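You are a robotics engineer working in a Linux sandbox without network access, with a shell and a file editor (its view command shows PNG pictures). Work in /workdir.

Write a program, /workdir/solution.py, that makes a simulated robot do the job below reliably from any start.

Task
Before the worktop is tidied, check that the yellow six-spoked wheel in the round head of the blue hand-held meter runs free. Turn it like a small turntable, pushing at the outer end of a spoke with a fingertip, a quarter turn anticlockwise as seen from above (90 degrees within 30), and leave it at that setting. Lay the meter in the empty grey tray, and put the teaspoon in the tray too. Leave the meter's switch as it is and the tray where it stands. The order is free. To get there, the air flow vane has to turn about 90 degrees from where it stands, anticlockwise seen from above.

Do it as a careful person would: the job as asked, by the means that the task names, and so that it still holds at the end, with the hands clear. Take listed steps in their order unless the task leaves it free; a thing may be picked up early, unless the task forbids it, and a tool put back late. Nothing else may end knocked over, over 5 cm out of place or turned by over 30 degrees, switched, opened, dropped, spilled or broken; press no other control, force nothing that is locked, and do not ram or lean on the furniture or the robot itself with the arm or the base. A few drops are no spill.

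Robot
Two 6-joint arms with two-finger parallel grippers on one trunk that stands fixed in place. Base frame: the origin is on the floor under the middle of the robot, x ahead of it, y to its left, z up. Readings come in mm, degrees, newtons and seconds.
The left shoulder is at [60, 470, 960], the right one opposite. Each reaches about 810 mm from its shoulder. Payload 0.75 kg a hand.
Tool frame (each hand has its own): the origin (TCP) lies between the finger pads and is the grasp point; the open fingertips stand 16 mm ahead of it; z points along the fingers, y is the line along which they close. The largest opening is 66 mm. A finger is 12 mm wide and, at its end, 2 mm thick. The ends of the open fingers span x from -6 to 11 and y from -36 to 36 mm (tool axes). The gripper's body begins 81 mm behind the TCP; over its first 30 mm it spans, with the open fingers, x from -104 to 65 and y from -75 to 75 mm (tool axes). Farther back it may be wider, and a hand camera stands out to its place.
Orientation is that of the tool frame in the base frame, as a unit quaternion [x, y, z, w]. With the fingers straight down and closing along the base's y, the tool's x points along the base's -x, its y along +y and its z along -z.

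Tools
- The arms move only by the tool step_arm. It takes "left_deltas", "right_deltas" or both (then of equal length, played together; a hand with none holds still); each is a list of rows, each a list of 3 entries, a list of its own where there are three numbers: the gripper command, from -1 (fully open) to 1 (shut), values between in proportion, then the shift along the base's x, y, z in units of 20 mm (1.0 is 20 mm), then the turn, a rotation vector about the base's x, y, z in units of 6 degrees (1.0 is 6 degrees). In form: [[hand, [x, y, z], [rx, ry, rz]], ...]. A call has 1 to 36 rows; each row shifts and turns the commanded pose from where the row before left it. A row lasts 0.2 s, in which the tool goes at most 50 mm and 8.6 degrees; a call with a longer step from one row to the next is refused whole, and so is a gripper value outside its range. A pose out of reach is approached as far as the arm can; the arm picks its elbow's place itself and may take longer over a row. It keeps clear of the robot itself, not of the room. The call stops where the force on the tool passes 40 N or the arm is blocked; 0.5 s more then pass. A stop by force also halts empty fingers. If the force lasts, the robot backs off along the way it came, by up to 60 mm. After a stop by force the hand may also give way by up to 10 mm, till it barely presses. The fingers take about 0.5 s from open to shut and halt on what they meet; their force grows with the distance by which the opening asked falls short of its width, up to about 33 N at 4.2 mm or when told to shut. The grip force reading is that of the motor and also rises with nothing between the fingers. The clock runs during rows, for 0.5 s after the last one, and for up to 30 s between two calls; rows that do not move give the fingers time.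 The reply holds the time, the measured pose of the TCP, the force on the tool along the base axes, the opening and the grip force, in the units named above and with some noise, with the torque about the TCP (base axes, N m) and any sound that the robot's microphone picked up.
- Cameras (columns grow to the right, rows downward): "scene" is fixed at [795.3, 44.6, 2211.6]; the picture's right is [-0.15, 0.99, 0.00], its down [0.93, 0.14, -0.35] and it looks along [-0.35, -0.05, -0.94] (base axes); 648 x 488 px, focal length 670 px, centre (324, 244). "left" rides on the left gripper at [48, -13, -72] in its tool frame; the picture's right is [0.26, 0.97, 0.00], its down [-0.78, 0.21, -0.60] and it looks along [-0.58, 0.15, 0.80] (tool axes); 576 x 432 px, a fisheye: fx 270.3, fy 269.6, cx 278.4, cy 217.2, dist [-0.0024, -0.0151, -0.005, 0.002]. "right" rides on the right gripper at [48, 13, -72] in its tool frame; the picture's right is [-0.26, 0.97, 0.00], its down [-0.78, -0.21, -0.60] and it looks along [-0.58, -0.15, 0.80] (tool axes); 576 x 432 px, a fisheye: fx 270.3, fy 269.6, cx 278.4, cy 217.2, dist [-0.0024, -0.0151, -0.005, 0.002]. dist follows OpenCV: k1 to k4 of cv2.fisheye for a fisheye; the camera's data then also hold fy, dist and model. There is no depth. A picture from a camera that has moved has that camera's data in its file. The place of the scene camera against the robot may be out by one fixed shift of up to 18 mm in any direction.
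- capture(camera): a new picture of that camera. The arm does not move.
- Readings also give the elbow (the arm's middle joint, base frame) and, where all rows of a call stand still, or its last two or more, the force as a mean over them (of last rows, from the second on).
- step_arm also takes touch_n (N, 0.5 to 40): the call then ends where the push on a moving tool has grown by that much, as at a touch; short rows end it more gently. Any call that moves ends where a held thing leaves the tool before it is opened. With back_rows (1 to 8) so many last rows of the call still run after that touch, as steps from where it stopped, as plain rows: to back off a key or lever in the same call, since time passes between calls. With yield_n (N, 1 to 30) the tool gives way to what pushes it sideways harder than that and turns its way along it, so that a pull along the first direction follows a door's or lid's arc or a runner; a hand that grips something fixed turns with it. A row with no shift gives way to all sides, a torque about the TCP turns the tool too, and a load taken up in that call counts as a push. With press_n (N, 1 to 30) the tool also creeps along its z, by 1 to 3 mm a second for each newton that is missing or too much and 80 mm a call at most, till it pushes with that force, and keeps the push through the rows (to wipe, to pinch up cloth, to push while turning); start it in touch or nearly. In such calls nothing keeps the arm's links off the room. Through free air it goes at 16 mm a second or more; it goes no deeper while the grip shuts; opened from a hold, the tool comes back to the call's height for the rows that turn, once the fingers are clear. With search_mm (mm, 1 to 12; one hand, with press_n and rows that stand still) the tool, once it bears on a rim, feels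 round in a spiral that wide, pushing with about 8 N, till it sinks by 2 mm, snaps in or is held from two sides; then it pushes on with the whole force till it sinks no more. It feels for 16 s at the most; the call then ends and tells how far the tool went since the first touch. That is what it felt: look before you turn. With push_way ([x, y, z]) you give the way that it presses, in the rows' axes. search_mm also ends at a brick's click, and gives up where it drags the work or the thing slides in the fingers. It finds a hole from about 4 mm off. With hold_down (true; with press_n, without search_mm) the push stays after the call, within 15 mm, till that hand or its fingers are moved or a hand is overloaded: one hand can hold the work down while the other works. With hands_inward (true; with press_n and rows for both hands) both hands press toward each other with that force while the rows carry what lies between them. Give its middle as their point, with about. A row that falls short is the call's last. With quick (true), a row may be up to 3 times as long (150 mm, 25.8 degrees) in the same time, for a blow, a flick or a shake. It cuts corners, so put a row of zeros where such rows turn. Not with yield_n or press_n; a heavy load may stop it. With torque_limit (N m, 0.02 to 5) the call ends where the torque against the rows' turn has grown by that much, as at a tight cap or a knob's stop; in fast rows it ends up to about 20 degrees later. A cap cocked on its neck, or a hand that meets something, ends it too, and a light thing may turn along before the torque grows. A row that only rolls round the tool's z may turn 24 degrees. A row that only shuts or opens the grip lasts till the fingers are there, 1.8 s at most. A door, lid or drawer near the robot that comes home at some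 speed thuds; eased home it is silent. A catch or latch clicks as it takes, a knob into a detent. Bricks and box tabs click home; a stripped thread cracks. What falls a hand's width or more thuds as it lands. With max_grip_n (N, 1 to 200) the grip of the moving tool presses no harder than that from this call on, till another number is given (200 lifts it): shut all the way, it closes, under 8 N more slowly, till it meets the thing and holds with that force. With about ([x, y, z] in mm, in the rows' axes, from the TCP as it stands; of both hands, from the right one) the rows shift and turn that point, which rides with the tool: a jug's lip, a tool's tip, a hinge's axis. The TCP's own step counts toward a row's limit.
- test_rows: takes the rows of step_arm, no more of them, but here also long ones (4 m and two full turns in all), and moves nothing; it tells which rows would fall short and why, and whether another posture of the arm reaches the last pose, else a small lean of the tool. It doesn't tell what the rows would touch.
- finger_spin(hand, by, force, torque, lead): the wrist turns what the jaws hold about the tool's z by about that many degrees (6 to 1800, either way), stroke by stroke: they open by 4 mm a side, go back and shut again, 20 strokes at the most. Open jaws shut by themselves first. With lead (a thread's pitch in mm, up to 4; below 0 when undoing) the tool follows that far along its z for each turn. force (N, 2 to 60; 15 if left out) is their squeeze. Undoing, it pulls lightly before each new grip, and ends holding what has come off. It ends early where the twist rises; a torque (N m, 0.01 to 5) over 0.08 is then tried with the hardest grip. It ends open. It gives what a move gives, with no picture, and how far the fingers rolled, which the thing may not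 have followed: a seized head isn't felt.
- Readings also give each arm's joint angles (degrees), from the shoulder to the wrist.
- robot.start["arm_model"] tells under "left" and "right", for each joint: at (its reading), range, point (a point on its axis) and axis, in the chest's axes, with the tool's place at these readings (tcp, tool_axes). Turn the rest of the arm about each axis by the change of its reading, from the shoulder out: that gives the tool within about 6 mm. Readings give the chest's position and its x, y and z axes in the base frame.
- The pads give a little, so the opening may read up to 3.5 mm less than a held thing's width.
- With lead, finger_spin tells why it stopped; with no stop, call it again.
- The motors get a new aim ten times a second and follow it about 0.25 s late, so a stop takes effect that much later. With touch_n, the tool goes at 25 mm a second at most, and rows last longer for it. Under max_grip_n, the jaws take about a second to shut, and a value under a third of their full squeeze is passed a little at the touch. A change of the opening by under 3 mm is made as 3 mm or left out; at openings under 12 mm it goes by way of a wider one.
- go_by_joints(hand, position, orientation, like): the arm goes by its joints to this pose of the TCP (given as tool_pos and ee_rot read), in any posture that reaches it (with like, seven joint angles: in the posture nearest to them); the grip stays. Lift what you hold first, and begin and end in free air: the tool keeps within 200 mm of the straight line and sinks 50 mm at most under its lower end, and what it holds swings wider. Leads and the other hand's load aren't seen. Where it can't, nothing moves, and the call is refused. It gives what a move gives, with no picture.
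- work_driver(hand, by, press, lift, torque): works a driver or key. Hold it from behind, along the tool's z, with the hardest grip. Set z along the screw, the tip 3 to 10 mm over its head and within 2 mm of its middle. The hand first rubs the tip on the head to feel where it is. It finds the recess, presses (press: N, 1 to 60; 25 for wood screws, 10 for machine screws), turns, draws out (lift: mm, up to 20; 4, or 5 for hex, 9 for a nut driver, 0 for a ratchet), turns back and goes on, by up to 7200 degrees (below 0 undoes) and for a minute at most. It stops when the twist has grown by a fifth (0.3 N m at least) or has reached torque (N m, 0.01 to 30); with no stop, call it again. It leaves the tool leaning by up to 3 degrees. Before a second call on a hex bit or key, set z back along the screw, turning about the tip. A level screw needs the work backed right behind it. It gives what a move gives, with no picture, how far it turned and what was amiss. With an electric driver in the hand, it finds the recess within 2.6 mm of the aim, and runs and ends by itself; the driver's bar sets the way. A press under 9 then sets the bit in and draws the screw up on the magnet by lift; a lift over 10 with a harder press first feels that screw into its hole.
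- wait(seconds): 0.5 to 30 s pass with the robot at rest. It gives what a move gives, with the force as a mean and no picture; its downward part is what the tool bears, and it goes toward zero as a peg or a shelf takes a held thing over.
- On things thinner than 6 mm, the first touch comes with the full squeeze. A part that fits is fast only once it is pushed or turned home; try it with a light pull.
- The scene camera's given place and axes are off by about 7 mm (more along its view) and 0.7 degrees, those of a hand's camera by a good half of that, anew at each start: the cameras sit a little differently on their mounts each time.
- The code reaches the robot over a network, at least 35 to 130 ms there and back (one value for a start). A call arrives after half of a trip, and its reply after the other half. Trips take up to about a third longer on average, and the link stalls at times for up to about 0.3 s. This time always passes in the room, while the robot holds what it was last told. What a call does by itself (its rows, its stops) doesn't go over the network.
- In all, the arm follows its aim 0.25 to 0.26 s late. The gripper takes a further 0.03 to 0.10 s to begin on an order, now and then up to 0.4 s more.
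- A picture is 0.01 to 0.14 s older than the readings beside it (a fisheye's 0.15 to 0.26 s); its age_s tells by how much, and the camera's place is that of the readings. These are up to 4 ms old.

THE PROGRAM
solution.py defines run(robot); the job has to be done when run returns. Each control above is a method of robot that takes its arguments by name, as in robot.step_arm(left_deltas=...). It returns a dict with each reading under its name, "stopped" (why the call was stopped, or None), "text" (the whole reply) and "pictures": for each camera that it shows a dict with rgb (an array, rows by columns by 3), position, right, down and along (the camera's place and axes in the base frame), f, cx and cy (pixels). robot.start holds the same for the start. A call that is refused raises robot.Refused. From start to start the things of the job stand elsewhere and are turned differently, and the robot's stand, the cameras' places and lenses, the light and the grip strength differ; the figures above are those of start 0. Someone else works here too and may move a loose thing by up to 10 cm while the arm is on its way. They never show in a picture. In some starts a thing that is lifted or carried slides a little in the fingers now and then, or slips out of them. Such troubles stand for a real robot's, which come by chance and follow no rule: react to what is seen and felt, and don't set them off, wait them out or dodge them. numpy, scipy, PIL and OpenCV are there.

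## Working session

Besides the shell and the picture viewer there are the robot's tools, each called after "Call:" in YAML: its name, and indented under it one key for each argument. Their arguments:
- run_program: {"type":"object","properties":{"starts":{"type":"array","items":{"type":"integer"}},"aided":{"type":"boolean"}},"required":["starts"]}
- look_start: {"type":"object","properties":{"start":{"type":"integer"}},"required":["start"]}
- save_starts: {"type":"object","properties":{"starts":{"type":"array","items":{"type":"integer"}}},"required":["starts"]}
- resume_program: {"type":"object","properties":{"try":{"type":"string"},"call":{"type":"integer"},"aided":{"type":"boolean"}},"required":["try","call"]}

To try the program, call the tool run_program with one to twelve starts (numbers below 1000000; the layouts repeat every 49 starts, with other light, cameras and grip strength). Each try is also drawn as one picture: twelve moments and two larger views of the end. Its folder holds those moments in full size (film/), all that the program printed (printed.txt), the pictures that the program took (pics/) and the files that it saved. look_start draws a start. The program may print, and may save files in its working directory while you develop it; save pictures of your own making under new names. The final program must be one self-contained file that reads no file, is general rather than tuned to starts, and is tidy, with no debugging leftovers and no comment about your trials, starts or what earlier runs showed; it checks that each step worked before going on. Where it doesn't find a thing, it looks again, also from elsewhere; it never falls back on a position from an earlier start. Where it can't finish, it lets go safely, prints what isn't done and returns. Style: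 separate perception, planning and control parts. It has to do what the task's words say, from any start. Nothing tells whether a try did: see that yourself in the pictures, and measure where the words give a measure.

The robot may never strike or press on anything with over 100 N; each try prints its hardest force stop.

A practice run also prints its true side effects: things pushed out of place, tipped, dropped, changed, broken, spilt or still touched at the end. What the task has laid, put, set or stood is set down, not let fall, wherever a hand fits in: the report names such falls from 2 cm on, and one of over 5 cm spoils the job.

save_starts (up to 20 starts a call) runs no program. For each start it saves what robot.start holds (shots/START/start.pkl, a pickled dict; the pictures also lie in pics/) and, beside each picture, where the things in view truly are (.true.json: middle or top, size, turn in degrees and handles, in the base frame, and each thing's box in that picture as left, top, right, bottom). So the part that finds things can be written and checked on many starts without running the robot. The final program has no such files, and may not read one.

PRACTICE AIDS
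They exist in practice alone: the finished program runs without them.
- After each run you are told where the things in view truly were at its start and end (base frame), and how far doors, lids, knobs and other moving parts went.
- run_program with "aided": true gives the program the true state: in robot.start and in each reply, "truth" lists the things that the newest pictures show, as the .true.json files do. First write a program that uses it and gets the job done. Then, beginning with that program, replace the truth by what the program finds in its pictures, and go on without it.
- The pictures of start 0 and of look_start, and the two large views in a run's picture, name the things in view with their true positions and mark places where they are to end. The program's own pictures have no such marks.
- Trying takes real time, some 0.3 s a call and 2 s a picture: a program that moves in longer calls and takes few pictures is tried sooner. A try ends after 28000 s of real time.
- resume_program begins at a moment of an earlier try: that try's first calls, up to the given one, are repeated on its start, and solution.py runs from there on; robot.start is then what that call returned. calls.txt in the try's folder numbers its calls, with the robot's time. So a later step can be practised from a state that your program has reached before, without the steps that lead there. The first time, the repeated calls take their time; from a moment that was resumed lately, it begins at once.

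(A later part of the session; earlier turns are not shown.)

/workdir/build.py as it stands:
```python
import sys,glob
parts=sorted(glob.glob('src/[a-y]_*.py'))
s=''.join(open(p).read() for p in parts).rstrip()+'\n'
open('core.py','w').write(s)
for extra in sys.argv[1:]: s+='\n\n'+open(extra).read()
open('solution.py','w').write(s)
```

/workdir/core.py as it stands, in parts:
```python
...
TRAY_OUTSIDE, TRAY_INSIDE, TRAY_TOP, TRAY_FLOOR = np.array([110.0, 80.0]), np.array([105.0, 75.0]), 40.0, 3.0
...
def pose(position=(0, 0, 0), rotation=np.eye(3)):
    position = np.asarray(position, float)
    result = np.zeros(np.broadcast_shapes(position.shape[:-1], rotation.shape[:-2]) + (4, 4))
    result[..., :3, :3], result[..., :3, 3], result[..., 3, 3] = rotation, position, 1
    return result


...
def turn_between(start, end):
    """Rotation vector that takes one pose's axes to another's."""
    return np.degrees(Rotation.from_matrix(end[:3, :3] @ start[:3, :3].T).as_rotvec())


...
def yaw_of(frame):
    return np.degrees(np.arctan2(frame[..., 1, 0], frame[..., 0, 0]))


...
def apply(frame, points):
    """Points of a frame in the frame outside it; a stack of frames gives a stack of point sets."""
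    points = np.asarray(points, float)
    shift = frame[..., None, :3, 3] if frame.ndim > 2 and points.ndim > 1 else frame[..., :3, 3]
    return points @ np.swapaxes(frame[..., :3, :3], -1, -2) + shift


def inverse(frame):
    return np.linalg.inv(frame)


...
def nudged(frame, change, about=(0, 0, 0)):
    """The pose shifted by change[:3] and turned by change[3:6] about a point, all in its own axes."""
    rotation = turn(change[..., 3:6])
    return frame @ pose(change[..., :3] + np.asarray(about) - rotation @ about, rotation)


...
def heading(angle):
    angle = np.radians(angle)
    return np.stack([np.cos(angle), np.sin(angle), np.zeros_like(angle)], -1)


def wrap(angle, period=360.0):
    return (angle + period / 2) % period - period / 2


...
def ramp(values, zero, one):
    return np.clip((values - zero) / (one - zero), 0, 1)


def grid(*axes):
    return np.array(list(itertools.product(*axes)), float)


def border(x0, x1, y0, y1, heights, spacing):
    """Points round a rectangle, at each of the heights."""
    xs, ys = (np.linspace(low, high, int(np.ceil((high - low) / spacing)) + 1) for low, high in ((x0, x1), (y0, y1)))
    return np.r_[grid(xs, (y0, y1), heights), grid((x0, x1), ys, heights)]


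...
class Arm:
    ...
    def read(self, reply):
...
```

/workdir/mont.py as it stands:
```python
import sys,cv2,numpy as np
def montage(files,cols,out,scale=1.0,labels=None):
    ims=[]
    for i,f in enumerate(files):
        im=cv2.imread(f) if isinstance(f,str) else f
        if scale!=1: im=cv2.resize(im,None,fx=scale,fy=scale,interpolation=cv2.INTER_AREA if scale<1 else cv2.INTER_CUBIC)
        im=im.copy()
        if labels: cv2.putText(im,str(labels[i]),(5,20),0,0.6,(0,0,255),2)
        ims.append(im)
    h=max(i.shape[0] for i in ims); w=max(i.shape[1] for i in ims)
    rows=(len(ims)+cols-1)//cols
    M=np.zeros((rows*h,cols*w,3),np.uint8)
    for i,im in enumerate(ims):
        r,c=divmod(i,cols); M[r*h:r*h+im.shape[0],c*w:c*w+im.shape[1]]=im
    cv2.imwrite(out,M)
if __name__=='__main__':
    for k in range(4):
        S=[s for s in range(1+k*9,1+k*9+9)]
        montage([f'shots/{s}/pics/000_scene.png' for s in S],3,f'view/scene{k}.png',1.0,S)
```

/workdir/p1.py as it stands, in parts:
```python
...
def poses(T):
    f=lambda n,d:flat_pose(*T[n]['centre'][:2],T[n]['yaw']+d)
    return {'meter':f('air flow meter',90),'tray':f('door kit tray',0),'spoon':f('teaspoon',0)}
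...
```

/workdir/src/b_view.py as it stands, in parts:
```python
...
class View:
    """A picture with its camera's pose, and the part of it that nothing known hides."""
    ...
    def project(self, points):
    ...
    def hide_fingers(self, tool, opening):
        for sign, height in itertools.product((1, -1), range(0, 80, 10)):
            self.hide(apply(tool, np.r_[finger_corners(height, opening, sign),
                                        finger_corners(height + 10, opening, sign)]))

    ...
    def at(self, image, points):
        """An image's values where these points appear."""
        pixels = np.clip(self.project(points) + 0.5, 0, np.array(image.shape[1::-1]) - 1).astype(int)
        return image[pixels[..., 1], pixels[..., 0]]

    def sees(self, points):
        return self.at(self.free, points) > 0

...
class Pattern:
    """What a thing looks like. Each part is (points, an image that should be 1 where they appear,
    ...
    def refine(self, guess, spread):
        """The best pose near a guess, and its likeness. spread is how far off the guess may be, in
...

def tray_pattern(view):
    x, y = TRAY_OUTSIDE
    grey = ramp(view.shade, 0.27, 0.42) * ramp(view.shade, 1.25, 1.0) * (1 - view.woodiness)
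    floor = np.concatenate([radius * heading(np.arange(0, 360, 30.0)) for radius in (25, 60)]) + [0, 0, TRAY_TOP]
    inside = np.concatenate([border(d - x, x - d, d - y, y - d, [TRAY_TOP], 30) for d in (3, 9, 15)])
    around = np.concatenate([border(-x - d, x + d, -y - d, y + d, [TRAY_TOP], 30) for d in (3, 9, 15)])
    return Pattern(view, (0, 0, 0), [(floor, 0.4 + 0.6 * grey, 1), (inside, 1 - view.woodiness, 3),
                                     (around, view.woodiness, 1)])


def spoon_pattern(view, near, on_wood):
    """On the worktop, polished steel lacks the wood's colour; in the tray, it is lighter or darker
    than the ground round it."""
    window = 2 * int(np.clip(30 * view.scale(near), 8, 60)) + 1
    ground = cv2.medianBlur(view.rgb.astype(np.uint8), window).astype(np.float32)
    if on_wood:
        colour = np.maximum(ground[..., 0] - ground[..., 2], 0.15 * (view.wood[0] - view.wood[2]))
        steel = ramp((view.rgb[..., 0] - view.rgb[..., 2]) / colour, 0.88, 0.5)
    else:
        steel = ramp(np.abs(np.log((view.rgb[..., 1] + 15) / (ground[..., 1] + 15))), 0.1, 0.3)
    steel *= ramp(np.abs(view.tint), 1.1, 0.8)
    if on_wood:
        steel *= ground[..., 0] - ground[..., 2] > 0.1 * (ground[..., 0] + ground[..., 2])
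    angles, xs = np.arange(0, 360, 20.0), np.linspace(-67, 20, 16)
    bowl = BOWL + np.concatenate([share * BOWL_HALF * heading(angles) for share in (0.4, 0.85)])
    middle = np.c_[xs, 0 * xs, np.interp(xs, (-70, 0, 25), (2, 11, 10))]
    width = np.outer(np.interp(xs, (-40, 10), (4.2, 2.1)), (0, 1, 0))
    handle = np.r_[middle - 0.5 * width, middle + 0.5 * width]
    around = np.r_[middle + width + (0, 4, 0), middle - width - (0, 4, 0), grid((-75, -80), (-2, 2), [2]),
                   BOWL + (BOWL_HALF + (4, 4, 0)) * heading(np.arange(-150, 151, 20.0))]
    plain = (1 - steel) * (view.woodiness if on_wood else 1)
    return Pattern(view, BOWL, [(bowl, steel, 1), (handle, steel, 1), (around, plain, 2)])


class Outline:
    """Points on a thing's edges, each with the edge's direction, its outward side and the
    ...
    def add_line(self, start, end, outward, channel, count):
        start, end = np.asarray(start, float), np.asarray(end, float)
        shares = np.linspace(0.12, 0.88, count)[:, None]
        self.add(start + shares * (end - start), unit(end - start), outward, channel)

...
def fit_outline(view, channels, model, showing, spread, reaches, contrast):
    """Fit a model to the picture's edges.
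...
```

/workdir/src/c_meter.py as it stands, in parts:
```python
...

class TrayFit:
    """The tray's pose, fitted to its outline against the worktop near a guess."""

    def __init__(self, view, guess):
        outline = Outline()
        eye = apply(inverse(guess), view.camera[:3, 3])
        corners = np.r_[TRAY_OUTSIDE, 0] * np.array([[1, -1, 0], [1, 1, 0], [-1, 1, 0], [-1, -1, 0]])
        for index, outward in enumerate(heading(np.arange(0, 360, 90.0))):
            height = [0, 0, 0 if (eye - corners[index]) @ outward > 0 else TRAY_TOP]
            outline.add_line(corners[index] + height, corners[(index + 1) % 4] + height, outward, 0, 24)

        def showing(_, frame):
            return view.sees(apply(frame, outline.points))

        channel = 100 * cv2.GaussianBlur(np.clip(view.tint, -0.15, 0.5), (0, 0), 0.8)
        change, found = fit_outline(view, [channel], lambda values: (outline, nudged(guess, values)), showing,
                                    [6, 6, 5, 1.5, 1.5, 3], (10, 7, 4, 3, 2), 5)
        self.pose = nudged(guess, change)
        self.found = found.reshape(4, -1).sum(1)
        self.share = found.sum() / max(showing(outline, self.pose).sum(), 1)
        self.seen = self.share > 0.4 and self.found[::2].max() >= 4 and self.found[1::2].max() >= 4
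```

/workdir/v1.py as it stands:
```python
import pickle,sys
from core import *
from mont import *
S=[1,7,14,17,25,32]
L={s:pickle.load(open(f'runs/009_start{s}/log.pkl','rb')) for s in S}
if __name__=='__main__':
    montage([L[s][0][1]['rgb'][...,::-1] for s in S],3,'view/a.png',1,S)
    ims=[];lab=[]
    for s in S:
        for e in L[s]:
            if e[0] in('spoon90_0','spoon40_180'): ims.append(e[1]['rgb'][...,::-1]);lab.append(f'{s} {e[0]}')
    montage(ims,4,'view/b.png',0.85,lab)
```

```bash
cd /workdir && python - <<'E'
p='src/c_meter.py';s=open(p).read()
old=s[s.index('class TrayFit'):]
new='''class TrayFit:
    """The tray's pose, fitted to its rim near a guess."""

    def __init__(self, view, guess):
        outline = Outline()
        corners = np.r_[TRAY_OUTSIDE, TRAY_TOP] * np.array([[1, -1, 1], [1, 1, 1], [-1, 1, 1], [-1, -1, 1]])
        for index, outward in enumerate(heading(np.arange(0, 360, 90.0))):
            outline.add_line(corners[index], corners[(index + 1) % 4], outward, 0, 24)

        def showing(_, frame):
            return view.sees(apply(frame, outline.points))

        channel = 100 * cv2.GaussianBlur(np.clip(view.tint, -0.15, 0.5), (0, 0), 0.8)
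        change, found = fit_outline(view, [channel], lambda values: (outline, nudged(guess, values)), showing,
                                    [6, 6, 5, 1.5, 1.5, 3], (10, 7, 4, 3, 2), 5)
        self.pose = nudged(guess, change)
        self.found = found.reshape(4, -1).sum(1)
        self.share = found.sum() / max(showing(outline, self.pose).sum(), 1)
        self.seen = self.share > 0.4 and self.found[::2].max() >= 4 and self.found[1::2].max() >= 4
'''
s=s.replace(old,new);open(p,'w').write(s)
E
python build.py && cat > p4.py <<'E'
from v1 import *
from p1 import poses
np.set_printoptions(precision=1,suppress=True,linewidth=170)
ims=[];lab=[]
def draw(im,v,F,pts,c):
    for p in v.project(apply(F,pts)): cv2.circle(im,tuple(int(round(x)) for x in p),1,c,-1)
for s in S:
    for tag,pic,tool,mount,op,side,T in L[s]:
        if not tag.startswith('tray'):continue
        v=View(pic,tool@mount);v.hide_fingers(tool,op);P=poses(T)['tray']
        G,sc=tray_pattern(v).refine(P,[30,30,12,6,6,8]);f=TrayFit(v,G)
        d=inverse(P)@f.pose
        print(s,side,tag,'%.2f'%sc,f.found,'%.2f'%f.share,f.seen,'off',f.pose[:3,3]-P[:3,3],turn_between(P,f.pose),'vs pattern',f.pose[:3,3]-G[:3,3],turn_between(G,f.pose))
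        im=np.ascontiguousarray(pic['rgb'][...,::-1]).copy()
        draw(im,v,G,border(-110,110,-80,80,[40],10),(255,0,0));draw(im,v,f.pose,border(-110,110,-80,80,[40],7),(0,0,255))
        ims.append(im);lab.append(f'{s} {side} {tag}')
montage(ims[:12],4,'view/a.png',0.85,lab[:12]);montage(ims[12:],4,'view/b.png',0.85,lab[12:])
E
python p4.py
```

```text
1 right tray_high 0.46 [21 19 10 17] 0.92 True off [-5.6  8.9  1.9] [ 1.2 -0.8  2.1] vs pattern [-6.1 -5.4  5.1] [-3.1 -1.3 -0.8]
1 right tray_low 0.31 [16 15  5 12] 0.81 True off [-4.7  6.8  1.5] [ 1.9 -0.4  2.2] vs pattern [ 1.6  1.1 -0.8] [-0.4 -1.  -0.7]
1 left tray_high 0.48 [20 22 13 17] 0.96 True off [-0.6 -4.8 -0.3] [-1.1  0.1  1.8] vs pattern [-1.1  0.8  4.6] [2.7 0.6 0. ]
1 left tray_low 0.34 [16 18  3 15] 0.88 True off [-1.6 -3.9 -0.6] [-1.4 -0.3  2. ] vs pattern [4.8 0.1 1.6] [ 0.1  2.5 -1.8]
7 right tray_high 0.69 [24 20  7 24] 1.00 True off [-1.1  6.9 -3.6] [ 0.8 -2.1  4.1] vs pattern [-2.1  1.6  3. ] [-1.9 -0.9 -0.3]
7 right tray_low 0.49 [24 17  5 20] 0.99 True off [-1.5  5.2 -3.2] [ 0.8 -1.2  4. ] vs pattern [-2.   2.9  5.2] [-1.9  2.1 -0.9]
7 left tray_high 0.44 [21 20 15  8] 0.94 True off [-7.8 12.9  9.5] [-2.3 -1.1  4.2] vs pattern [-7.6  6.1  5.1] [ 1.1 -0.8  0.8]
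7 left tray_low 0.37 [18 15  0  3] 0.60 True off [-0.5  0.9  1.8] [-1.6 -2.   7.5] vs pattern [-12.4   2.9   5.7] [ 3.  -0.3 -2.5]
14 right tray_high 0.47 [21 15  7 20] 0.78 True off [11.4 -3.7 -5.4] [-3.4 -5.1  5.6] vs pattern [-3.3 -2.7  3.7] [-2.4 -2.1 -1.1]
14 right tray_low 0.28 [17  1  4 16] 0.67 True off [ 5.1  0.9 -5.5] [-2.5 -5.   6.9] vs pattern [ 3.8 -3.   0.7] [ 0.1 -0.4  7. ]
14 left tray_high 0.39 [15 21  0 17] 0.70 True off [-6.8  6.3  7.5] [-2.1  1.   2.6] vs pattern [-10.    4.8   6.6] [ 1.5 -0.7  2.4]
14 left tray_low 0.39 [11 17  1 16] 0.66 True off [-8.3  4.7  7.6] [0.8 0.9 3. ] vs pattern [2.4 7.6 7.3] [ 3.9 -0.  -0.4]
17 right tray_high 0.45 [15 11  0 24] 0.63 True off [ 4.7 -0.3 -3.7] [-0.2  1.4  2.2] vs pattern [14.1  0.4 -0.6] [-1.2  0.1 -0.3]
17 right tray_low 0.38 [ 4  0 21 22] 0.69 True off [-6.1  2.9 -9.1] [ 4.8 -7.4  2.8] vs pattern [0.2 0.8 4.9] [ 2.9 -2.6  1.4]
17 left tray_high 0.53 [15 24  4 15] 0.74 True off [11.7 -3.1 -4. ] [ 1.7 -4.8  0.4] vs pattern [3.  2.4 3.8] [ 4.3 -2.5 -0.3]
17 left tray_low 0.37 [13 20 17 13] 1.00 True off [ 6.6 -4.5 -4.5] [ 1.9 -4.8 -0.4] vs pattern [-5.9  2.   6.8] [ 3.7 -1.7 -1.3]
25 right tray_high 0.70 [11 24 24 13] 0.85 True off [13.8  5.4  8.2] [-0.8 -4.5 -1.2] vs pattern [-3.   0.6  5.7] [-3.2 -0.4 -2.2]
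25 right tray_low 0.53 [10 22 20  0] 0.68 True off [16.7 12.3  1.4] [ 1.4 -3.8  1.3] vs pattern [0.6 5.5 1.7] [-1.6 -0.  -4. ]
25 left tray_high 0.55 [ 6 24 11 22] 0.97 True off [ 1.  11.8 -4.3] [ 1.5 -3.9  1.5] vs pattern [-8.   1.1  6.6] [-0.1 -1.2 -0.8]
25 left tray_low 0.37 [ 0 24  9 23] 0.92 True off [ 2.5 11.1 -7.1] [ 1.4 -4.2  1. ] vs pattern [-9.6 -0.2  6.6] [ 0.5  1.4 -0.3]
32 right tray_high 0.53 [23 10 22 15] 0.89 True off [ 3.8 -6.3 -6.5] [-2.4 -3.   0.6] vs pattern [-2.  -1.5  2.1] [ 0.5 -0.5 -1.4]
32 right tray_low 0.37 [20 11 20  9] 0.88 True off [ 2.9 -8.5 -2.7] [-1.9 -0.5  0.6] vs pattern [-1.6 -2.9  2.1] [ 0.3  0.6 -0.9]
32 left tray_high 0.51 [14 18 16 17] 0.97 True off [ 5.5  3.5 -3.8] [ 1.6 -1.4  0.7] vs pattern [-0.9 -0.3  3.2] [0.1 0.7 1. ]
32 left tray_low 0.38 [11 13 11 16] 0.94 True off [ 3.   2.3 -3.9] [ 1.9 -1.4  0.7] vs pattern [-0.  -0.8  4. ] [0.5 1.6 2. ]
```

View /workdir/view/a.png

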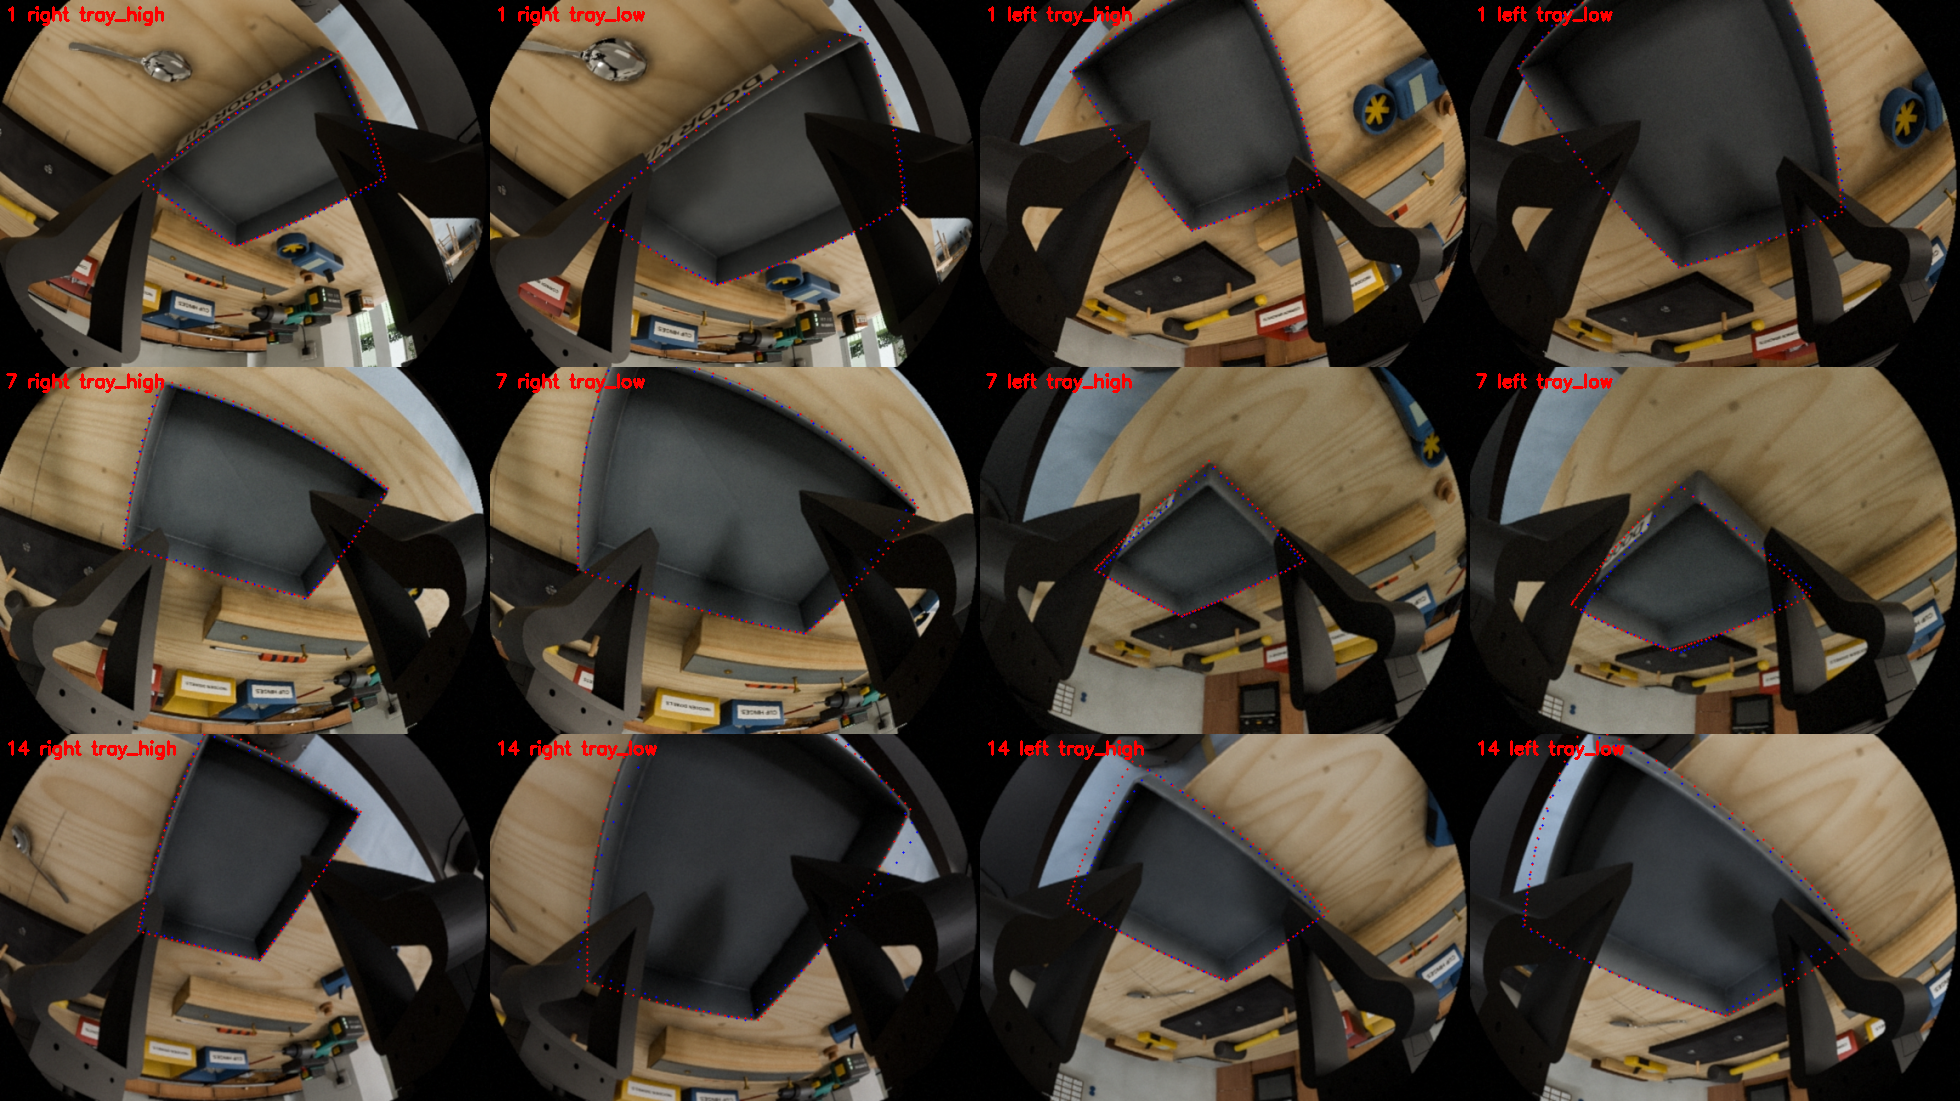

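```bash
cd /workdir && python - <<'E'
p='src/b_view.py';s=open(p).read()
old=s[s.index('def tray_pattern'):s.index('def spoon_pattern')]
new='''def tray_sides(eye):
    """Each side of the tray: the ends of its rim, its outward direction and whether an eye at this
    point of the tray's frame sees the wall from outside."""
    corners = np.r_[TRAY_OUTSIDE, TRAY_TOP] * np.array([[1, -1, 1], [1, 1, 1], [-1, 1, 1], [-1, -1, 1]])
    for index, outward in enumerate(heading(np.arange(0, 360, 90.0))):
        yield corners[[index, (index + 1) % 4]], outward, (eye - corners[index]) @ outward > 0


def tray_pattern(view, guess=None):
    grey = ramp(view.shade, 0.27, 0.42) * ramp(view.shade, 1.25, 1.0) * (1 - view.woodiness)
    floor = np.concatenate([radius * heading(np.arange(0, 360, 30.0)) for radius in (25, 60)]) + [0, 0, TRAY_TOP]
    eye = np.zeros(3) if guess is None else apply(inverse(guess), view.camera[:3, 3])
    inside, around = [], []
    for ends, outward, facing in tray_sides(eye):
        rim = np.linspace(*ends, 10)[1:-1]
        for margin in (3, 9, 15):
            inside.extend(rim - margin * outward)
            around.extend(rim * [1, 1, not facing] + margin * outward)
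    return Pattern(view, (0, 0, 0), [(floor, 0.4 + 0.6 * grey, 1), (np.array(inside), 1 - view.woodiness, 3),
                                     (np.array(around), view.woodiness, 1)])


'''
s=s.replace(old,new);open(p,'w').write(s)
p='src/c_meter.py';s=open(p).read()
old=s[s.index('class TrayFit'):]
new='''class TrayFit:
    """The tray's pose, fitted to the edges near a guess."""

    def __init__(self, view, guess):
        greyness = 100 * cv2.GaussianBlur(np.clip(view.tint, -0.15, 0.5), (0, 0), 0.8)
        darkness = -30 * np.log(view.shade + 0.1)
        outline, sides = Outline(), []
        for index, (ends, outward, facing) in enumerate(tray_sides(apply(inverse(guess), view.camera[:3, 3]))):
            for height, channel in ((0, 0), (1, 1)) if facing else ((1, 2),):
                outline.add_line(*(ends * [1, 1, height]), outward, channel, 24)
                sides += [index] * 24

        def showing(_, frame):
            return view.sees(apply(frame, outline.points))

        change, found = fit_outline(view, [greyness, darkness, greyness + darkness],
                                    lambda values: (outline, nudged(guess, values)), showing,
                                    [6, 6, 5, 2, 2, 3], (14, 10, 7, 4, 3, 2), 5)
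        self.pose = nudged(guess, change)
        self.found = np.bincount(np.array(sides)[found], minlength=4)
        self.share = found.sum() / max(showing(outline, self.pose).sum(), 1)
        self.seen = self.share > 0.4 and self.found[::2].max() >= 4 and self.found[1::2].max() >= 4
'''
s=s.replace(old,new);open(p,'w').write(s)
E
python build.py && sed -i 's/tray_pattern(v).refine/tray_pattern(v,P).refine/; s/draw(im,v,f.pose,border(-110,110,-80,80,\[40\],7),(0,0,255))/draw(im,v,f.pose,border(-110,110,-80,80,[40],7),(0,0,255));draw(im,v,f.pose,border(-110,110,-80,80,[0],14),(0,255,0))/' p4.py && python p4.py
```

```text
1 right tray_high 0.52 [20 19  9 41] 0.91 True off [-4.  12.   1.1] [-0.  -0.7  1.5] vs pattern [-1.9 -5.7  4.5] [-0.2  1.7  2. ]
1 right tray_low 0.37 [14 18  8 32] 0.91 True off [-3.   9.5  1.5] [ 0.3 -0.1  1.8] vs pattern [ 8.1  1.7 -2. ] [-0.9  0.4  1.7]
1 left tray_high 0.54 [20 22 15 17] 0.99 True off [-0.2 -5.2 -0.5] [-1.1  0.2  1.7] vs pattern [-5.6  1.5  4.8] [ 0.8 -1.9  1.5]
1 left tray_low 0.34 [16 18  9 15] 0.98 True off [ 0.7 -4.5 -0.9] [-1.   0.2  1.9] vs pattern [-3.2  0.6  1.5] [ 0.5 -1.   0.4]
7 right tray_high 0.62 [17 20  5 48] 0.91 True off [-2.2  7.7  1.2] [0.2 3.3 3.9] vs pattern [ 0.9 -1.2  4.1] [-0.9  2.9 -0.1]
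7 right tray_low 0.47 [24 17  6 20] 1.00 True off [-1.6  5.1 -2.9] [ 0.8 -1.   3.9] vs pattern [-1.2  1.4  0.5] [-0.9 -1.9 -0.1]
7 left tray_high 0.67 [22 14 34 31] 0.91 True off [ 5.3 -4.3  1.9] [-1.5  1.8  2.8] vs pattern [-2.   1.9  1.6] [ 0.3  1.7 -3.3]
7 left tray_low 0.51 [20 10 21 24] 0.84 True off [ 5.  -2.1  1.3] [-1.4  1.5  2.9] vs pattern [-10.2   5.9   7.1] [ 2.9  2.9 -3.9]
14 right tray_high 0.52 [21 18 22 19] 0.98 True off [13.8 -2.8 -6.4] [-2.6 -4.2  6.3] vs pattern [2.5 0.2 0.2] [-2.1 -0.3 -0. ]
14 right tray_low 0.32 [17 15  7 15] 0.92 True off [ 6.8  0.9 -5.5] [-2.9 -4.6  6.6] vs pattern [ 1.6 -0.9  0.9] [-0.5  1.3  0.5]
14 left tray_high 0.43 [16 43 16 18] 0.95 True off [ 3.5 -3.2  0.5] [-0.6  1.2  2.6] vs pattern [ 6.8  0.7 -0.5] [-0.3  2.6 -2.3]
14 left tray_low 0.38 [12 37  1  4] 0.57 True off [-10.8  -3.3   4.2] [ 1.2 -3.2  3.5] vs pattern [ 0.3 -5.   0.8] [ 1.8 -2.8  1.4]
17 right tray_high 0.47 [17  2  4 46] 0.68 True off [-14.9   1.3  11.5] [-1.7 -1.5  2. ] vs pattern [-6.4  5.4 10.7] [2.8 1.3 0.7]
17 right tray_low 0.40 [13 14 20 23] 0.97 True off [ 2.3 -1.1 -5.3] [-1.4 -1.7  2.2] vs pattern [ 1.9 -1.2  2.3] [-0.1  1.4 -0.2]
17 left tray_high 0.55 [15 24 17 15] 0.91 True off [13.5 -4.3 -5.3] [ 0.7 -4.5  0. ] vs pattern [ 4.5  0.2 -1.4] [-1.1  0.  -1.3]
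17 left tray_low 0.36 [13 20 15 13] 0.97 True off [ 6.  -4.5 -4. ] [ 2.4 -5.1 -0.4] vs pattern [-1.7  2.   2.6] [ 1.7 -0.6  0.4]
25 right tray_high 0.81 [27 24 24 15] 0.81 True off [18.1  9.4  6.2] [-1.1 -4.9 -0.9] vs pattern [-4.7 -0.   5.2] [-2.6 -0.6 -0.7]
25 right tray_low 0.71 [24 23 19  4] 0.74 True off [11.  11.6  4.5] [-0.5 -4.4  0.1] vs pattern [-18.8  -9.7   8.1] [-2.1 -0.5 -1.4]
25 left tray_high 0.52 [ 0 24  9 48] 0.95 True off [ 5.4  7.2 -4.7] [4.2 0.9 1.7] vs pattern [-0.8  0.8  2.1] [ 3.9 -1.2  4.8]
25 left tray_low 0.37 [ 0 24  7 47] 0.96 True off [ 2.5  3.1 -4. ] [4.1 0.9 1.1] vs pattern [-1.3 -2.7  2.2] [ 0.4  2.9 -2.1]
32 right tray_high 0.69 [19 17 48 27] 0.90 True off [ 7.6 -4.3 -5.5] [-4.6 -1.   0.5] vs pattern [-0.7 -6.1  6.9] [-1.3  2.7  0.4]
32 right tray_low 0.49 [ 6  7 44 17] 0.74 True off [ 4.8 -4.7 -1.2] [-5.3  0.1  0.5] vs pattern [ 0.9 -4.3  9.9] [-3.4  4.6  0.3]
32 left tray_high 0.51 [15 18 17 17] 0.97 True off [ 6.2  3.1 -4.3] [ 1.5 -1.3  0.7] vs pattern [-1.9 -1.   1.3] [ 1.8 -1.9  1.3]
32 left tray_low 0.38 [11 13 12 16] 0.96 True off [ 3.9  2.  -4.3] [ 1.7 -1.3  0.5] vs pattern [1.5 1.4 0.5] [-2.2  0.7  0.3]
```

View /workdir/view/a.png

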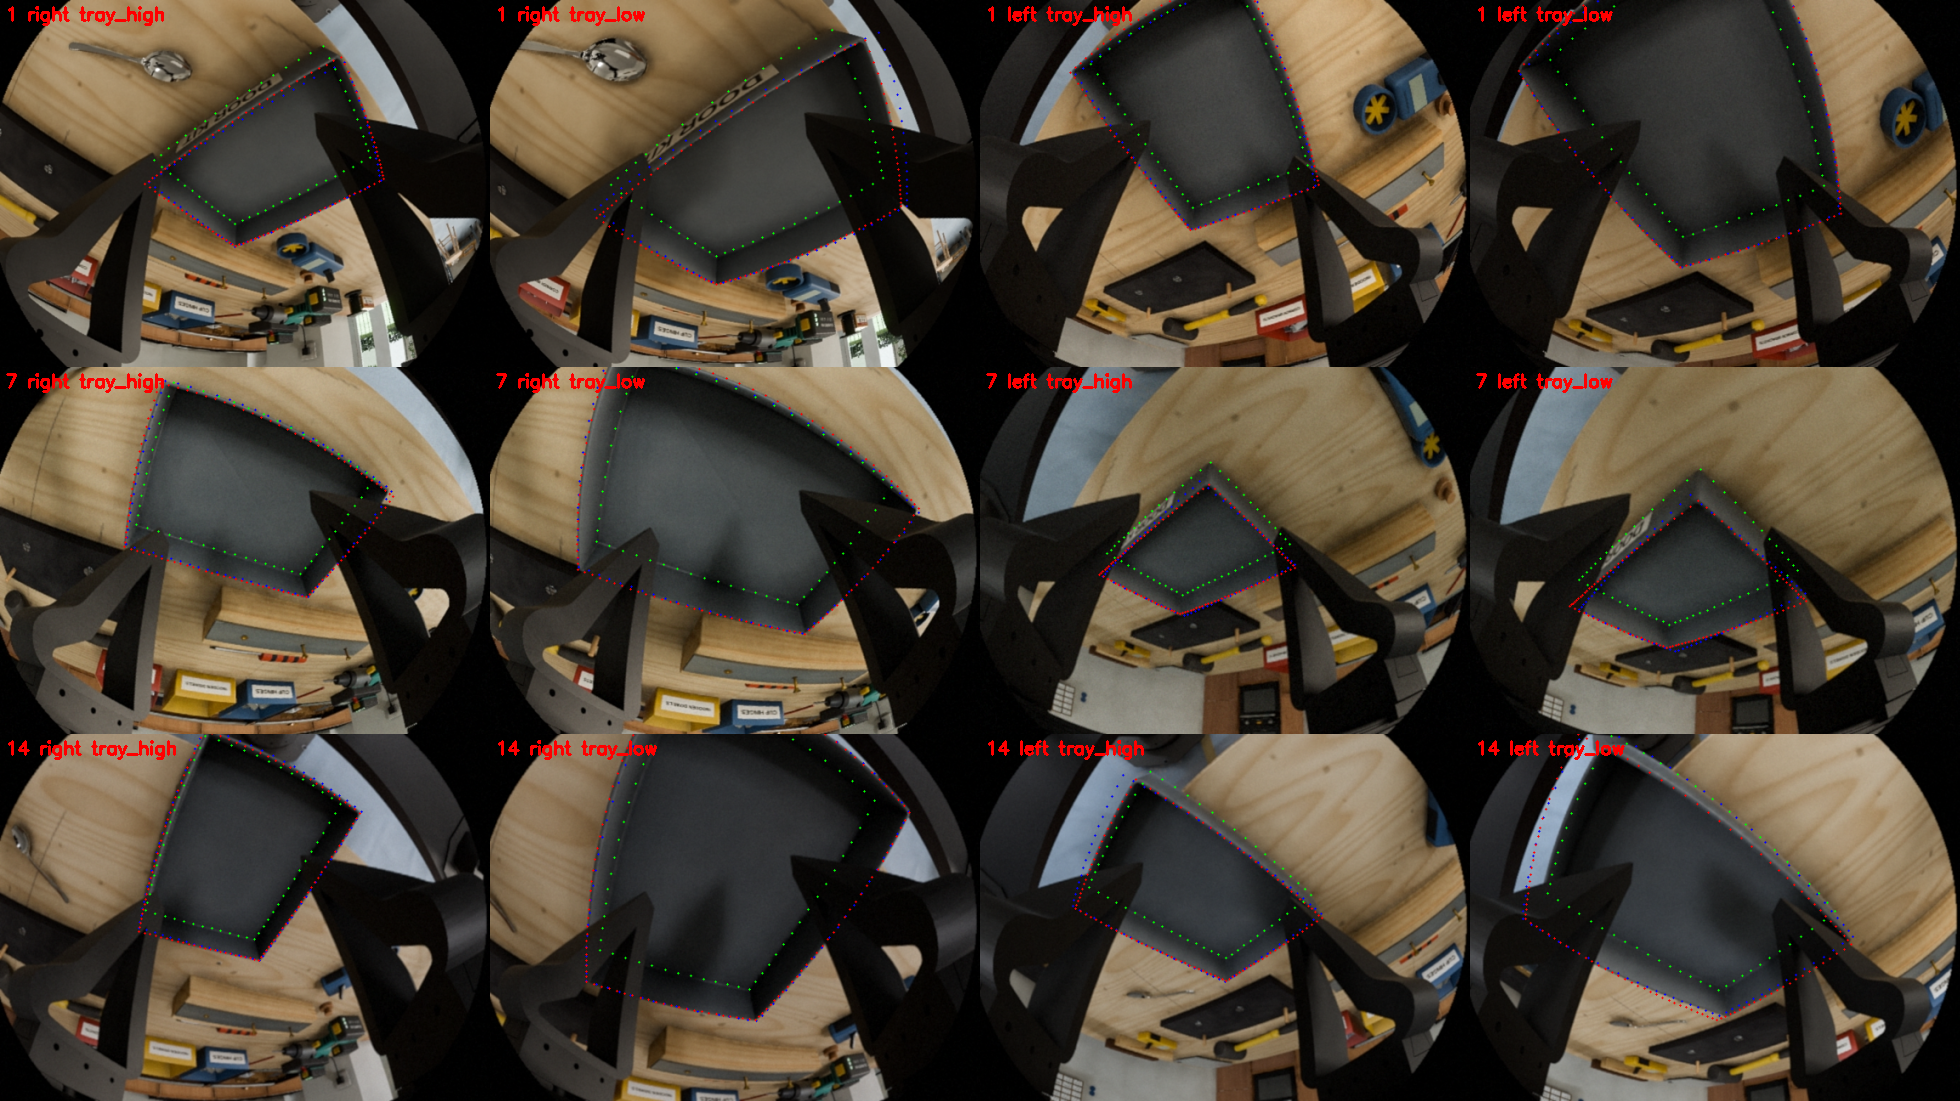

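```bash
cd /workdir && python - <<'E'
p='src/c_meter.py';s=open(p).read()
old=s[s.index('class TrayFit'):]
new='''class TrayFit:
    """The tray's pose, fitted to the edges near a guess."""

    def __init__(self, view, guess):
        self.view = view
        greyness = 100 * cv2.GaussianBlur(np.clip(view.tint, -0.15, 0.5), (0, 0), 0.8)
        darkness = -30 * np.log(view.shade + 0.1)
        self.channels = [greyness, darkness, greyness + darkness]
        fits = [self.fit(guess @ pose(shift)) for shift in grid((0, -12, 12), (0, -12, 12), [3])]
        self.share, self.pose, self.found = self.fit(max(fits, key=lambda fit: fit[0])[1])
        self.seen = self.share > 0.5 and self.found[::2].max() >= 5 and self.found[1::2].max() >= 5

    def fit(self, start):
        """The share of the visible outline that lies on edges, the pose, and the points found on each side."""
        outline, sides = Outline(), []
        for index, (ends, outward, facing) in enumerate(tray_sides(apply(inverse(start), self.view.camera[:3, 3]))):
            for height, channel in ((0, 0), (1, 1)) if facing else ((1, 2),):
                outline.add_line(*(ends * [1, 1, height]), outward, channel, 24)
                sides += [index] * 24

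        def showing(_, frame):
            return self.view.sees(apply(frame, outline.points))

        change, found = fit_outline(self.view, self.channels, lambda values: (outline, nudged(start, values)),
                                    showing, [6, 6, 5, 2, 2, 3], (12, 8, 5, 3, 2), 5)
        fitted = nudged(start, change)
        return found.sum() / (showing(outline, fitted).sum() + 5), fitted, np.bincount(np.array(sides)[found], minlength=4)
'''
s=s.replace(old,new);open(p,'w').write(s)
E
python build.py && time python p4.py | cut -c1-100
```

```text
1 right tray_high 0.52 [20 19  9 41] 0.87 True off [-4.  12.   1.2] [-0.  -0.7  1.5] vs pattern [-1.
1 right tray_low 0.37 [14 18  8 32] 0.86 True off [-3.   9.5  1.5] [ 0.3 -0.1  1.8] vs pattern [ 8.2
1 left tray_high 0.54 [20 22 15 17] 0.93 True off [-0.2 -5.2 -0.4] [-1.1  0.2  1.7] vs pattern [-5.6
1 left tray_low 0.34 [16 19  9 15] 0.92 True off [ 0.6 -4.5 -0.9] [-1.   0.2  1.9] vs pattern [-3.2 
7 right tray_high 0.62 [24 20  7 24] 0.94 True off [-1.4  6.8 -2.7] [ 0.6 -1.4  4. ] vs pattern [ 1.
7 right tray_low 0.47 [24 17  6 20] 0.93 True off [-1.6  5.1 -2.9] [ 0.8 -1.   3.9] vs pattern [-1.1
7 left tray_high 0.67 [21 14 34 31] 0.86 True off [ 5.2 -4.2  2. ] [-1.5  1.9  2.8] vs pattern [-2.1
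7 left tray_low 0.51 [20 10 21 24] 0.80 True off [ 4.9 -2.   1.4] [-1.4  1.6  2.9] vs pattern [-10.4
14 right tray_high 0.52 [21 18 22 19] 0.92 True off [13.8 -2.8 -6.4] [-2.6 -4.2  6.3] vs pattern [2.
14 right tray_low 0.32 [17 15  7 15] 0.84 True off [ 6.8  0.9 -5.5] [-2.9 -4.6  6.6] vs pattern [ 1.
14 left tray_high 0.43 [16 44 16 18] 0.91 True off [ 3.5 -3.1  0.5] [-0.6  1.2  2.6] vs pattern [ 6.
14 left tray_low 0.38 [ 9 41 15 18] 0.85 True off [ 3.6 -1.5  2.3] [0.1 1.5 2.3] vs pattern [14.8 -3
17 right tray_high 0.47 [16 13 16 48] 0.86 True off [ 3.6  1.9 -8. ] [-2.5 -3.5  1.7] vs pattern [12
17 right tray_low 0.40 [ 3 14 12 46] 0.74 True off [ 3.5 -1.6 -0.3] [-6.3 -1.1  2.2] vs pattern [ 3.
17 left tray_high 0.55 [15 24 17 15] 0.86 True off [13.5 -4.3 -5.4] [ 0.6 -4.5  0. ] vs pattern [ 4.
17 left tray_low 0.36 [13 20 15 13] 0.90 True off [ 6.1 -4.5 -3.9] [ 2.5 -5.1 -0.4] vs pattern [-1.7
25 right tray_high 0.81 [27 24 24 15] 0.78 True off [18.   9.3  6.3] [-1.2 -4.9 -1. ] vs pattern [-4
25 right tray_low 0.71 [25 23 19  3] 0.71 True off [10.9 11.5  4.6] [-0.6 -4.5  0.1] vs pattern [-18
25 left tray_high 0.52 [ 0 24  9 48] 0.90 True off [ 5.4  7.2 -4.6] [4.2 0.8 1.7] vs pattern [-0.8  
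25 left tray_low 0.37 [ 0 24  7 47] 0.91 True off [ 2.5  3.1 -4. ] [4.1 0.9 1.1] vs pattern [-1.3 -2
32 right tray_high 0.69 [23 17 47 12] 0.78 True off [ 8.5 -5.1 -6.9] [-1.9 -0.6  1.2] vs pattern [ 0
32 right tray_low 0.49 [ 6  8 44 18] 0.72 True off [ 4.8 -4.6 -1.3] [-5.2  0.2  0.5] vs pattern [ 0.
32 left tray_high 0.51 [15 18 17 17] 0.91 True off [ 6.1  3.1 -4.3] [ 1.6 -1.4  0.7] vs pattern [-1.
32 left tray_low 0.38 [11 14 12 16] 0.90 True off [ 3.9  2.  -4.3] [ 1.6 -1.3  0.5] vs pattern [1.6 
real	0m4.100s
user	0m4.022s
sys	0m0.280s
```

```bash
cd /workdir && cat > p5.py <<'E'
from v1 import *
from p1 import poses
np.set_printoptions(precision=1,suppress=True,linewidth=170)
ims=[];lab=[]
def draw(im,v,F,pts,c):
    for p in v.project(apply(F,pts)): cv2.circle(im,tuple(int(round(x)) for x in p),1,c,-1)
for s in S:
    for tag,pic,tool,mount,op,side,T in L[s]:
        if not tag.startswith('spoon'):continue
        v=View(pic,tool@mount);v.hide_fingers(tool,op);P=poses(T)['spoon']
        pat=spoon_pattern(v,P[:3,3],True)
        G,sc=pat.refine(P,[25,25,0,0,0,10]);G2,sc2=pat.refine(G,[5,5,12,5,5,3])
        ct=lambda F:apply(inverse(F),tool[:3,3])
        print(s,tag,'%.2f %.2f'%(sc,sc2),G[:3,3]-P[:3,3],'%.1f'%wrap(yaw_of(G)-yaw_of(P)),G2[:3,3]-P[:3,3],turn_between(P,G2),[round(float(v.at(im,apply(G2,p)).mean()),2) for p,im,w in pat.parts])
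        im=np.ascontiguousarray(pic['rgb'][...,::-1]).copy()
        draw(im,v,G2,pat.parts[2][0],(0,0,255))
        if tag.startswith('spoon40'):ims.append(im);lab.append(f'{s} {side} {tag}')
montage(ims[:12],4,'view/a.png',0.85,lab[:12])
E
python p5.py
```

```text
1 spoon_high 0.90 0.94 [-0.2  6.7  0. ] 0.9 [ 0.6  6.4 -3.6] [1.4 0.9 1.2] [0.98, 1.0, 0.98]
1 spoon90_0 0.58 0.64 [-0.   2.4  0. ] 2.7 [-0.4  1.8 -8.5] [ 1.9 -1.1  2.6] [0.82, 0.97, 0.89]
1 spoon40_0 0.50 0.55 [-0.5  0.8  0. ] 3.2 [-1.   0.5 -6.3] [ 0.4 -0.6  2.8] [0.8, 0.99, 0.83]
1 spoon90_180 0.94 0.94 [-0.2  5.9  0. ] 1.7 [-0.1  6.  -1.1] [0.8 0.6 1.5] [1.0, 0.99, 0.98]
1 spoon40_180 0.77 0.81 [-3.4  8.9  0. ] 1.3 [-3.6  9.7  1. ] [-0.8 -2.9  1.6] [1.0, 1.0, 0.9]
7 spoon_high 0.99 1.00 [1.2 4.1 0. ] 4.9 [ 1.4  4.7 -2. ] [-0.2 -0.1  4.9] [1.0, 1.0, 1.0]
7 spoon90_0 0.99 1.00 [1.1 4.8 0. ] 5.1 [ 1.   4.7 -1.2] [ 0.1 -0.3  5. ] [1.0, 1.0, 1.0]
7 spoon40_0 0.79 0.86 [-0.5  4.1  0. ] 5.6 [ 0.1  5.7 -4.9] [ 1.2 -1.2  5.8] [0.95, 1.0, 0.95]
7 spoon90_180 0.95 0.95 [0.7 4.8 0. ] 4.6 [0.8 4.6 0.8] [-0.7 -0.2  4.3] [1.0, 0.99, 0.98]
7 spoon40_180 0.77 0.79 [-0.   3.2  0. ] 3.5 [ 2.3 -0.1  2.1] [2.6 1.  2.8] [0.96, 1.0, 0.91]
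14 spoon_high 0.89 0.94 [ 9.7 -6.4  0. ] 7.8 [10.1 -8.2 -3.3] [-3.9  0.4  6.6] [1.0, 0.98, 0.98]
14 spoon90_180 0.84 0.87 [ 5.9 -4.7  0. ] 5.9 [ 5.2 -5.1 -2.7] [-1.6  1.1  6.1] [0.98, 1.0, 0.94]
14 spoon40_180 0.77 0.79 [ 4.1 -1.9  0. ] 7.2 [ 4.3 -1.7 -0.5] [-2.  -0.1  6.9] [0.99, 0.97, 0.91]
14 spoon90_0 0.90 0.97 [ 6.5 -7.1  0. ] 7.9 [ 8.7 -5.4 -3.8] [-3.8  0.9  7.8] [1.0, 1.0, 0.98]
14 spoon40_0 0.77 0.83 [ 3.8 -1.2  0. ] 9.1 [ 4.5 -1.6 -2.2] [-3.2  0.   8.5] [1.0, 1.0, 0.91]
17 spoon_high 0.98 1.00 [ 3.4 -3.9  0. ] 2.9 [ 3.5 -4.3 -3. ] [ 0.1 -0.3  3.1] [1.0, 1.0, 1.0]
17 spoon90_180 0.90 0.91 [ 3. -2.  0.] 1.7 [ 2.7 -2.5 -0.9] [-0.2 -0.4  1.7] [0.96, 1.0, 0.97]
17 spoon40_180 0.79 0.79 [ 2.5 -2.7  0. ] 1.4 [ 2.6 -2.7  0.1] [ 0.5 -0.6  1.4] [0.93, 0.99, 0.93]
17 spoon90_0 0.97 0.97 [ 2.3 -3.8  0. ] 2.7 [ 3.  -3.3 -2.3] [-0.1 -0.3  3. ] [0.97, 1.0, 1.0]
17 spoon40_0 0.89 0.98 [ 2.1 -0.6  0. ] 3.6 [ 3.8  0.  -5.1] [-1.3  0.6  3.6] [1.0, 1.0, 0.99]
25 spoon_high 0.96 0.97 [12.2 -2.6  0. ] 1.5 [11.6 -1.8  2.2] [-1.4  0.2  1.1] [1.0, 1.0, 0.99]
25 spoon90_180 0.71 0.72 [3.5 0.1 0. ] -1.1 [3.8 0.6 0.8] [-2.  -0.1 -1.1] [1.0, 0.99, 0.85]
25 spoon40_180 0.73 0.76 [2.3 4.  0. ] -1.8 [ 1.8  3.8 -3.3] [-1.1 -0.1 -2.3] [1.0, 1.0, 0.87]
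25 spoon90_0 0.41 0.46 [4.  4.1 0. ] 1.2 [ 6.6  4.3 -5. ] [-3.8  2.3  1.3] [0.68, 0.87, 0.88]
25 spoon40_0 0.51 0.65 [5.8 9.5 0. ] 3.0 [ 6.   8.4 -3. ] [-6.4 -1.4  1.9] [0.84, 0.96, 0.9]
32 spoon_high 1.00 1.00 [ 5.2 -6.6  0. ] 0.9 [ 5.2 -6.7 -0.5] [-0.2 -0.2  0.9] [1.0, 1.0, 1.0]
32 spoon90_0 0.84 0.92 [ 4.3 -5.5  0. ] 2.0 [ 0.2 -3.7 -8.3] [-0.3 -0.3  3.1] [1.0, 1.0, 0.96]
32 spoon40_0 0.77 0.86 [-0.3 -2.7  0. ] 1.9 [-0.5 -1.7 -5.7] [-0.2 -0.9  2.6] [0.95, 1.0, 0.95]
32 spoon90_180 1.00 1.00 [ 5.4 -6.5  0. ] 0.8 [ 5.9 -6.9 -1.1] [-0.4  0.5  0.8] [1.0, 1.0, 1.0]
32 spoon40_180 0.99 1.00 [ 2.2 -3.   0. ] 1.1 [ 2.2 -2.9 -0.5] [-0.9 -0.5  1. ] [1.0, 1.0, 1.0]
```

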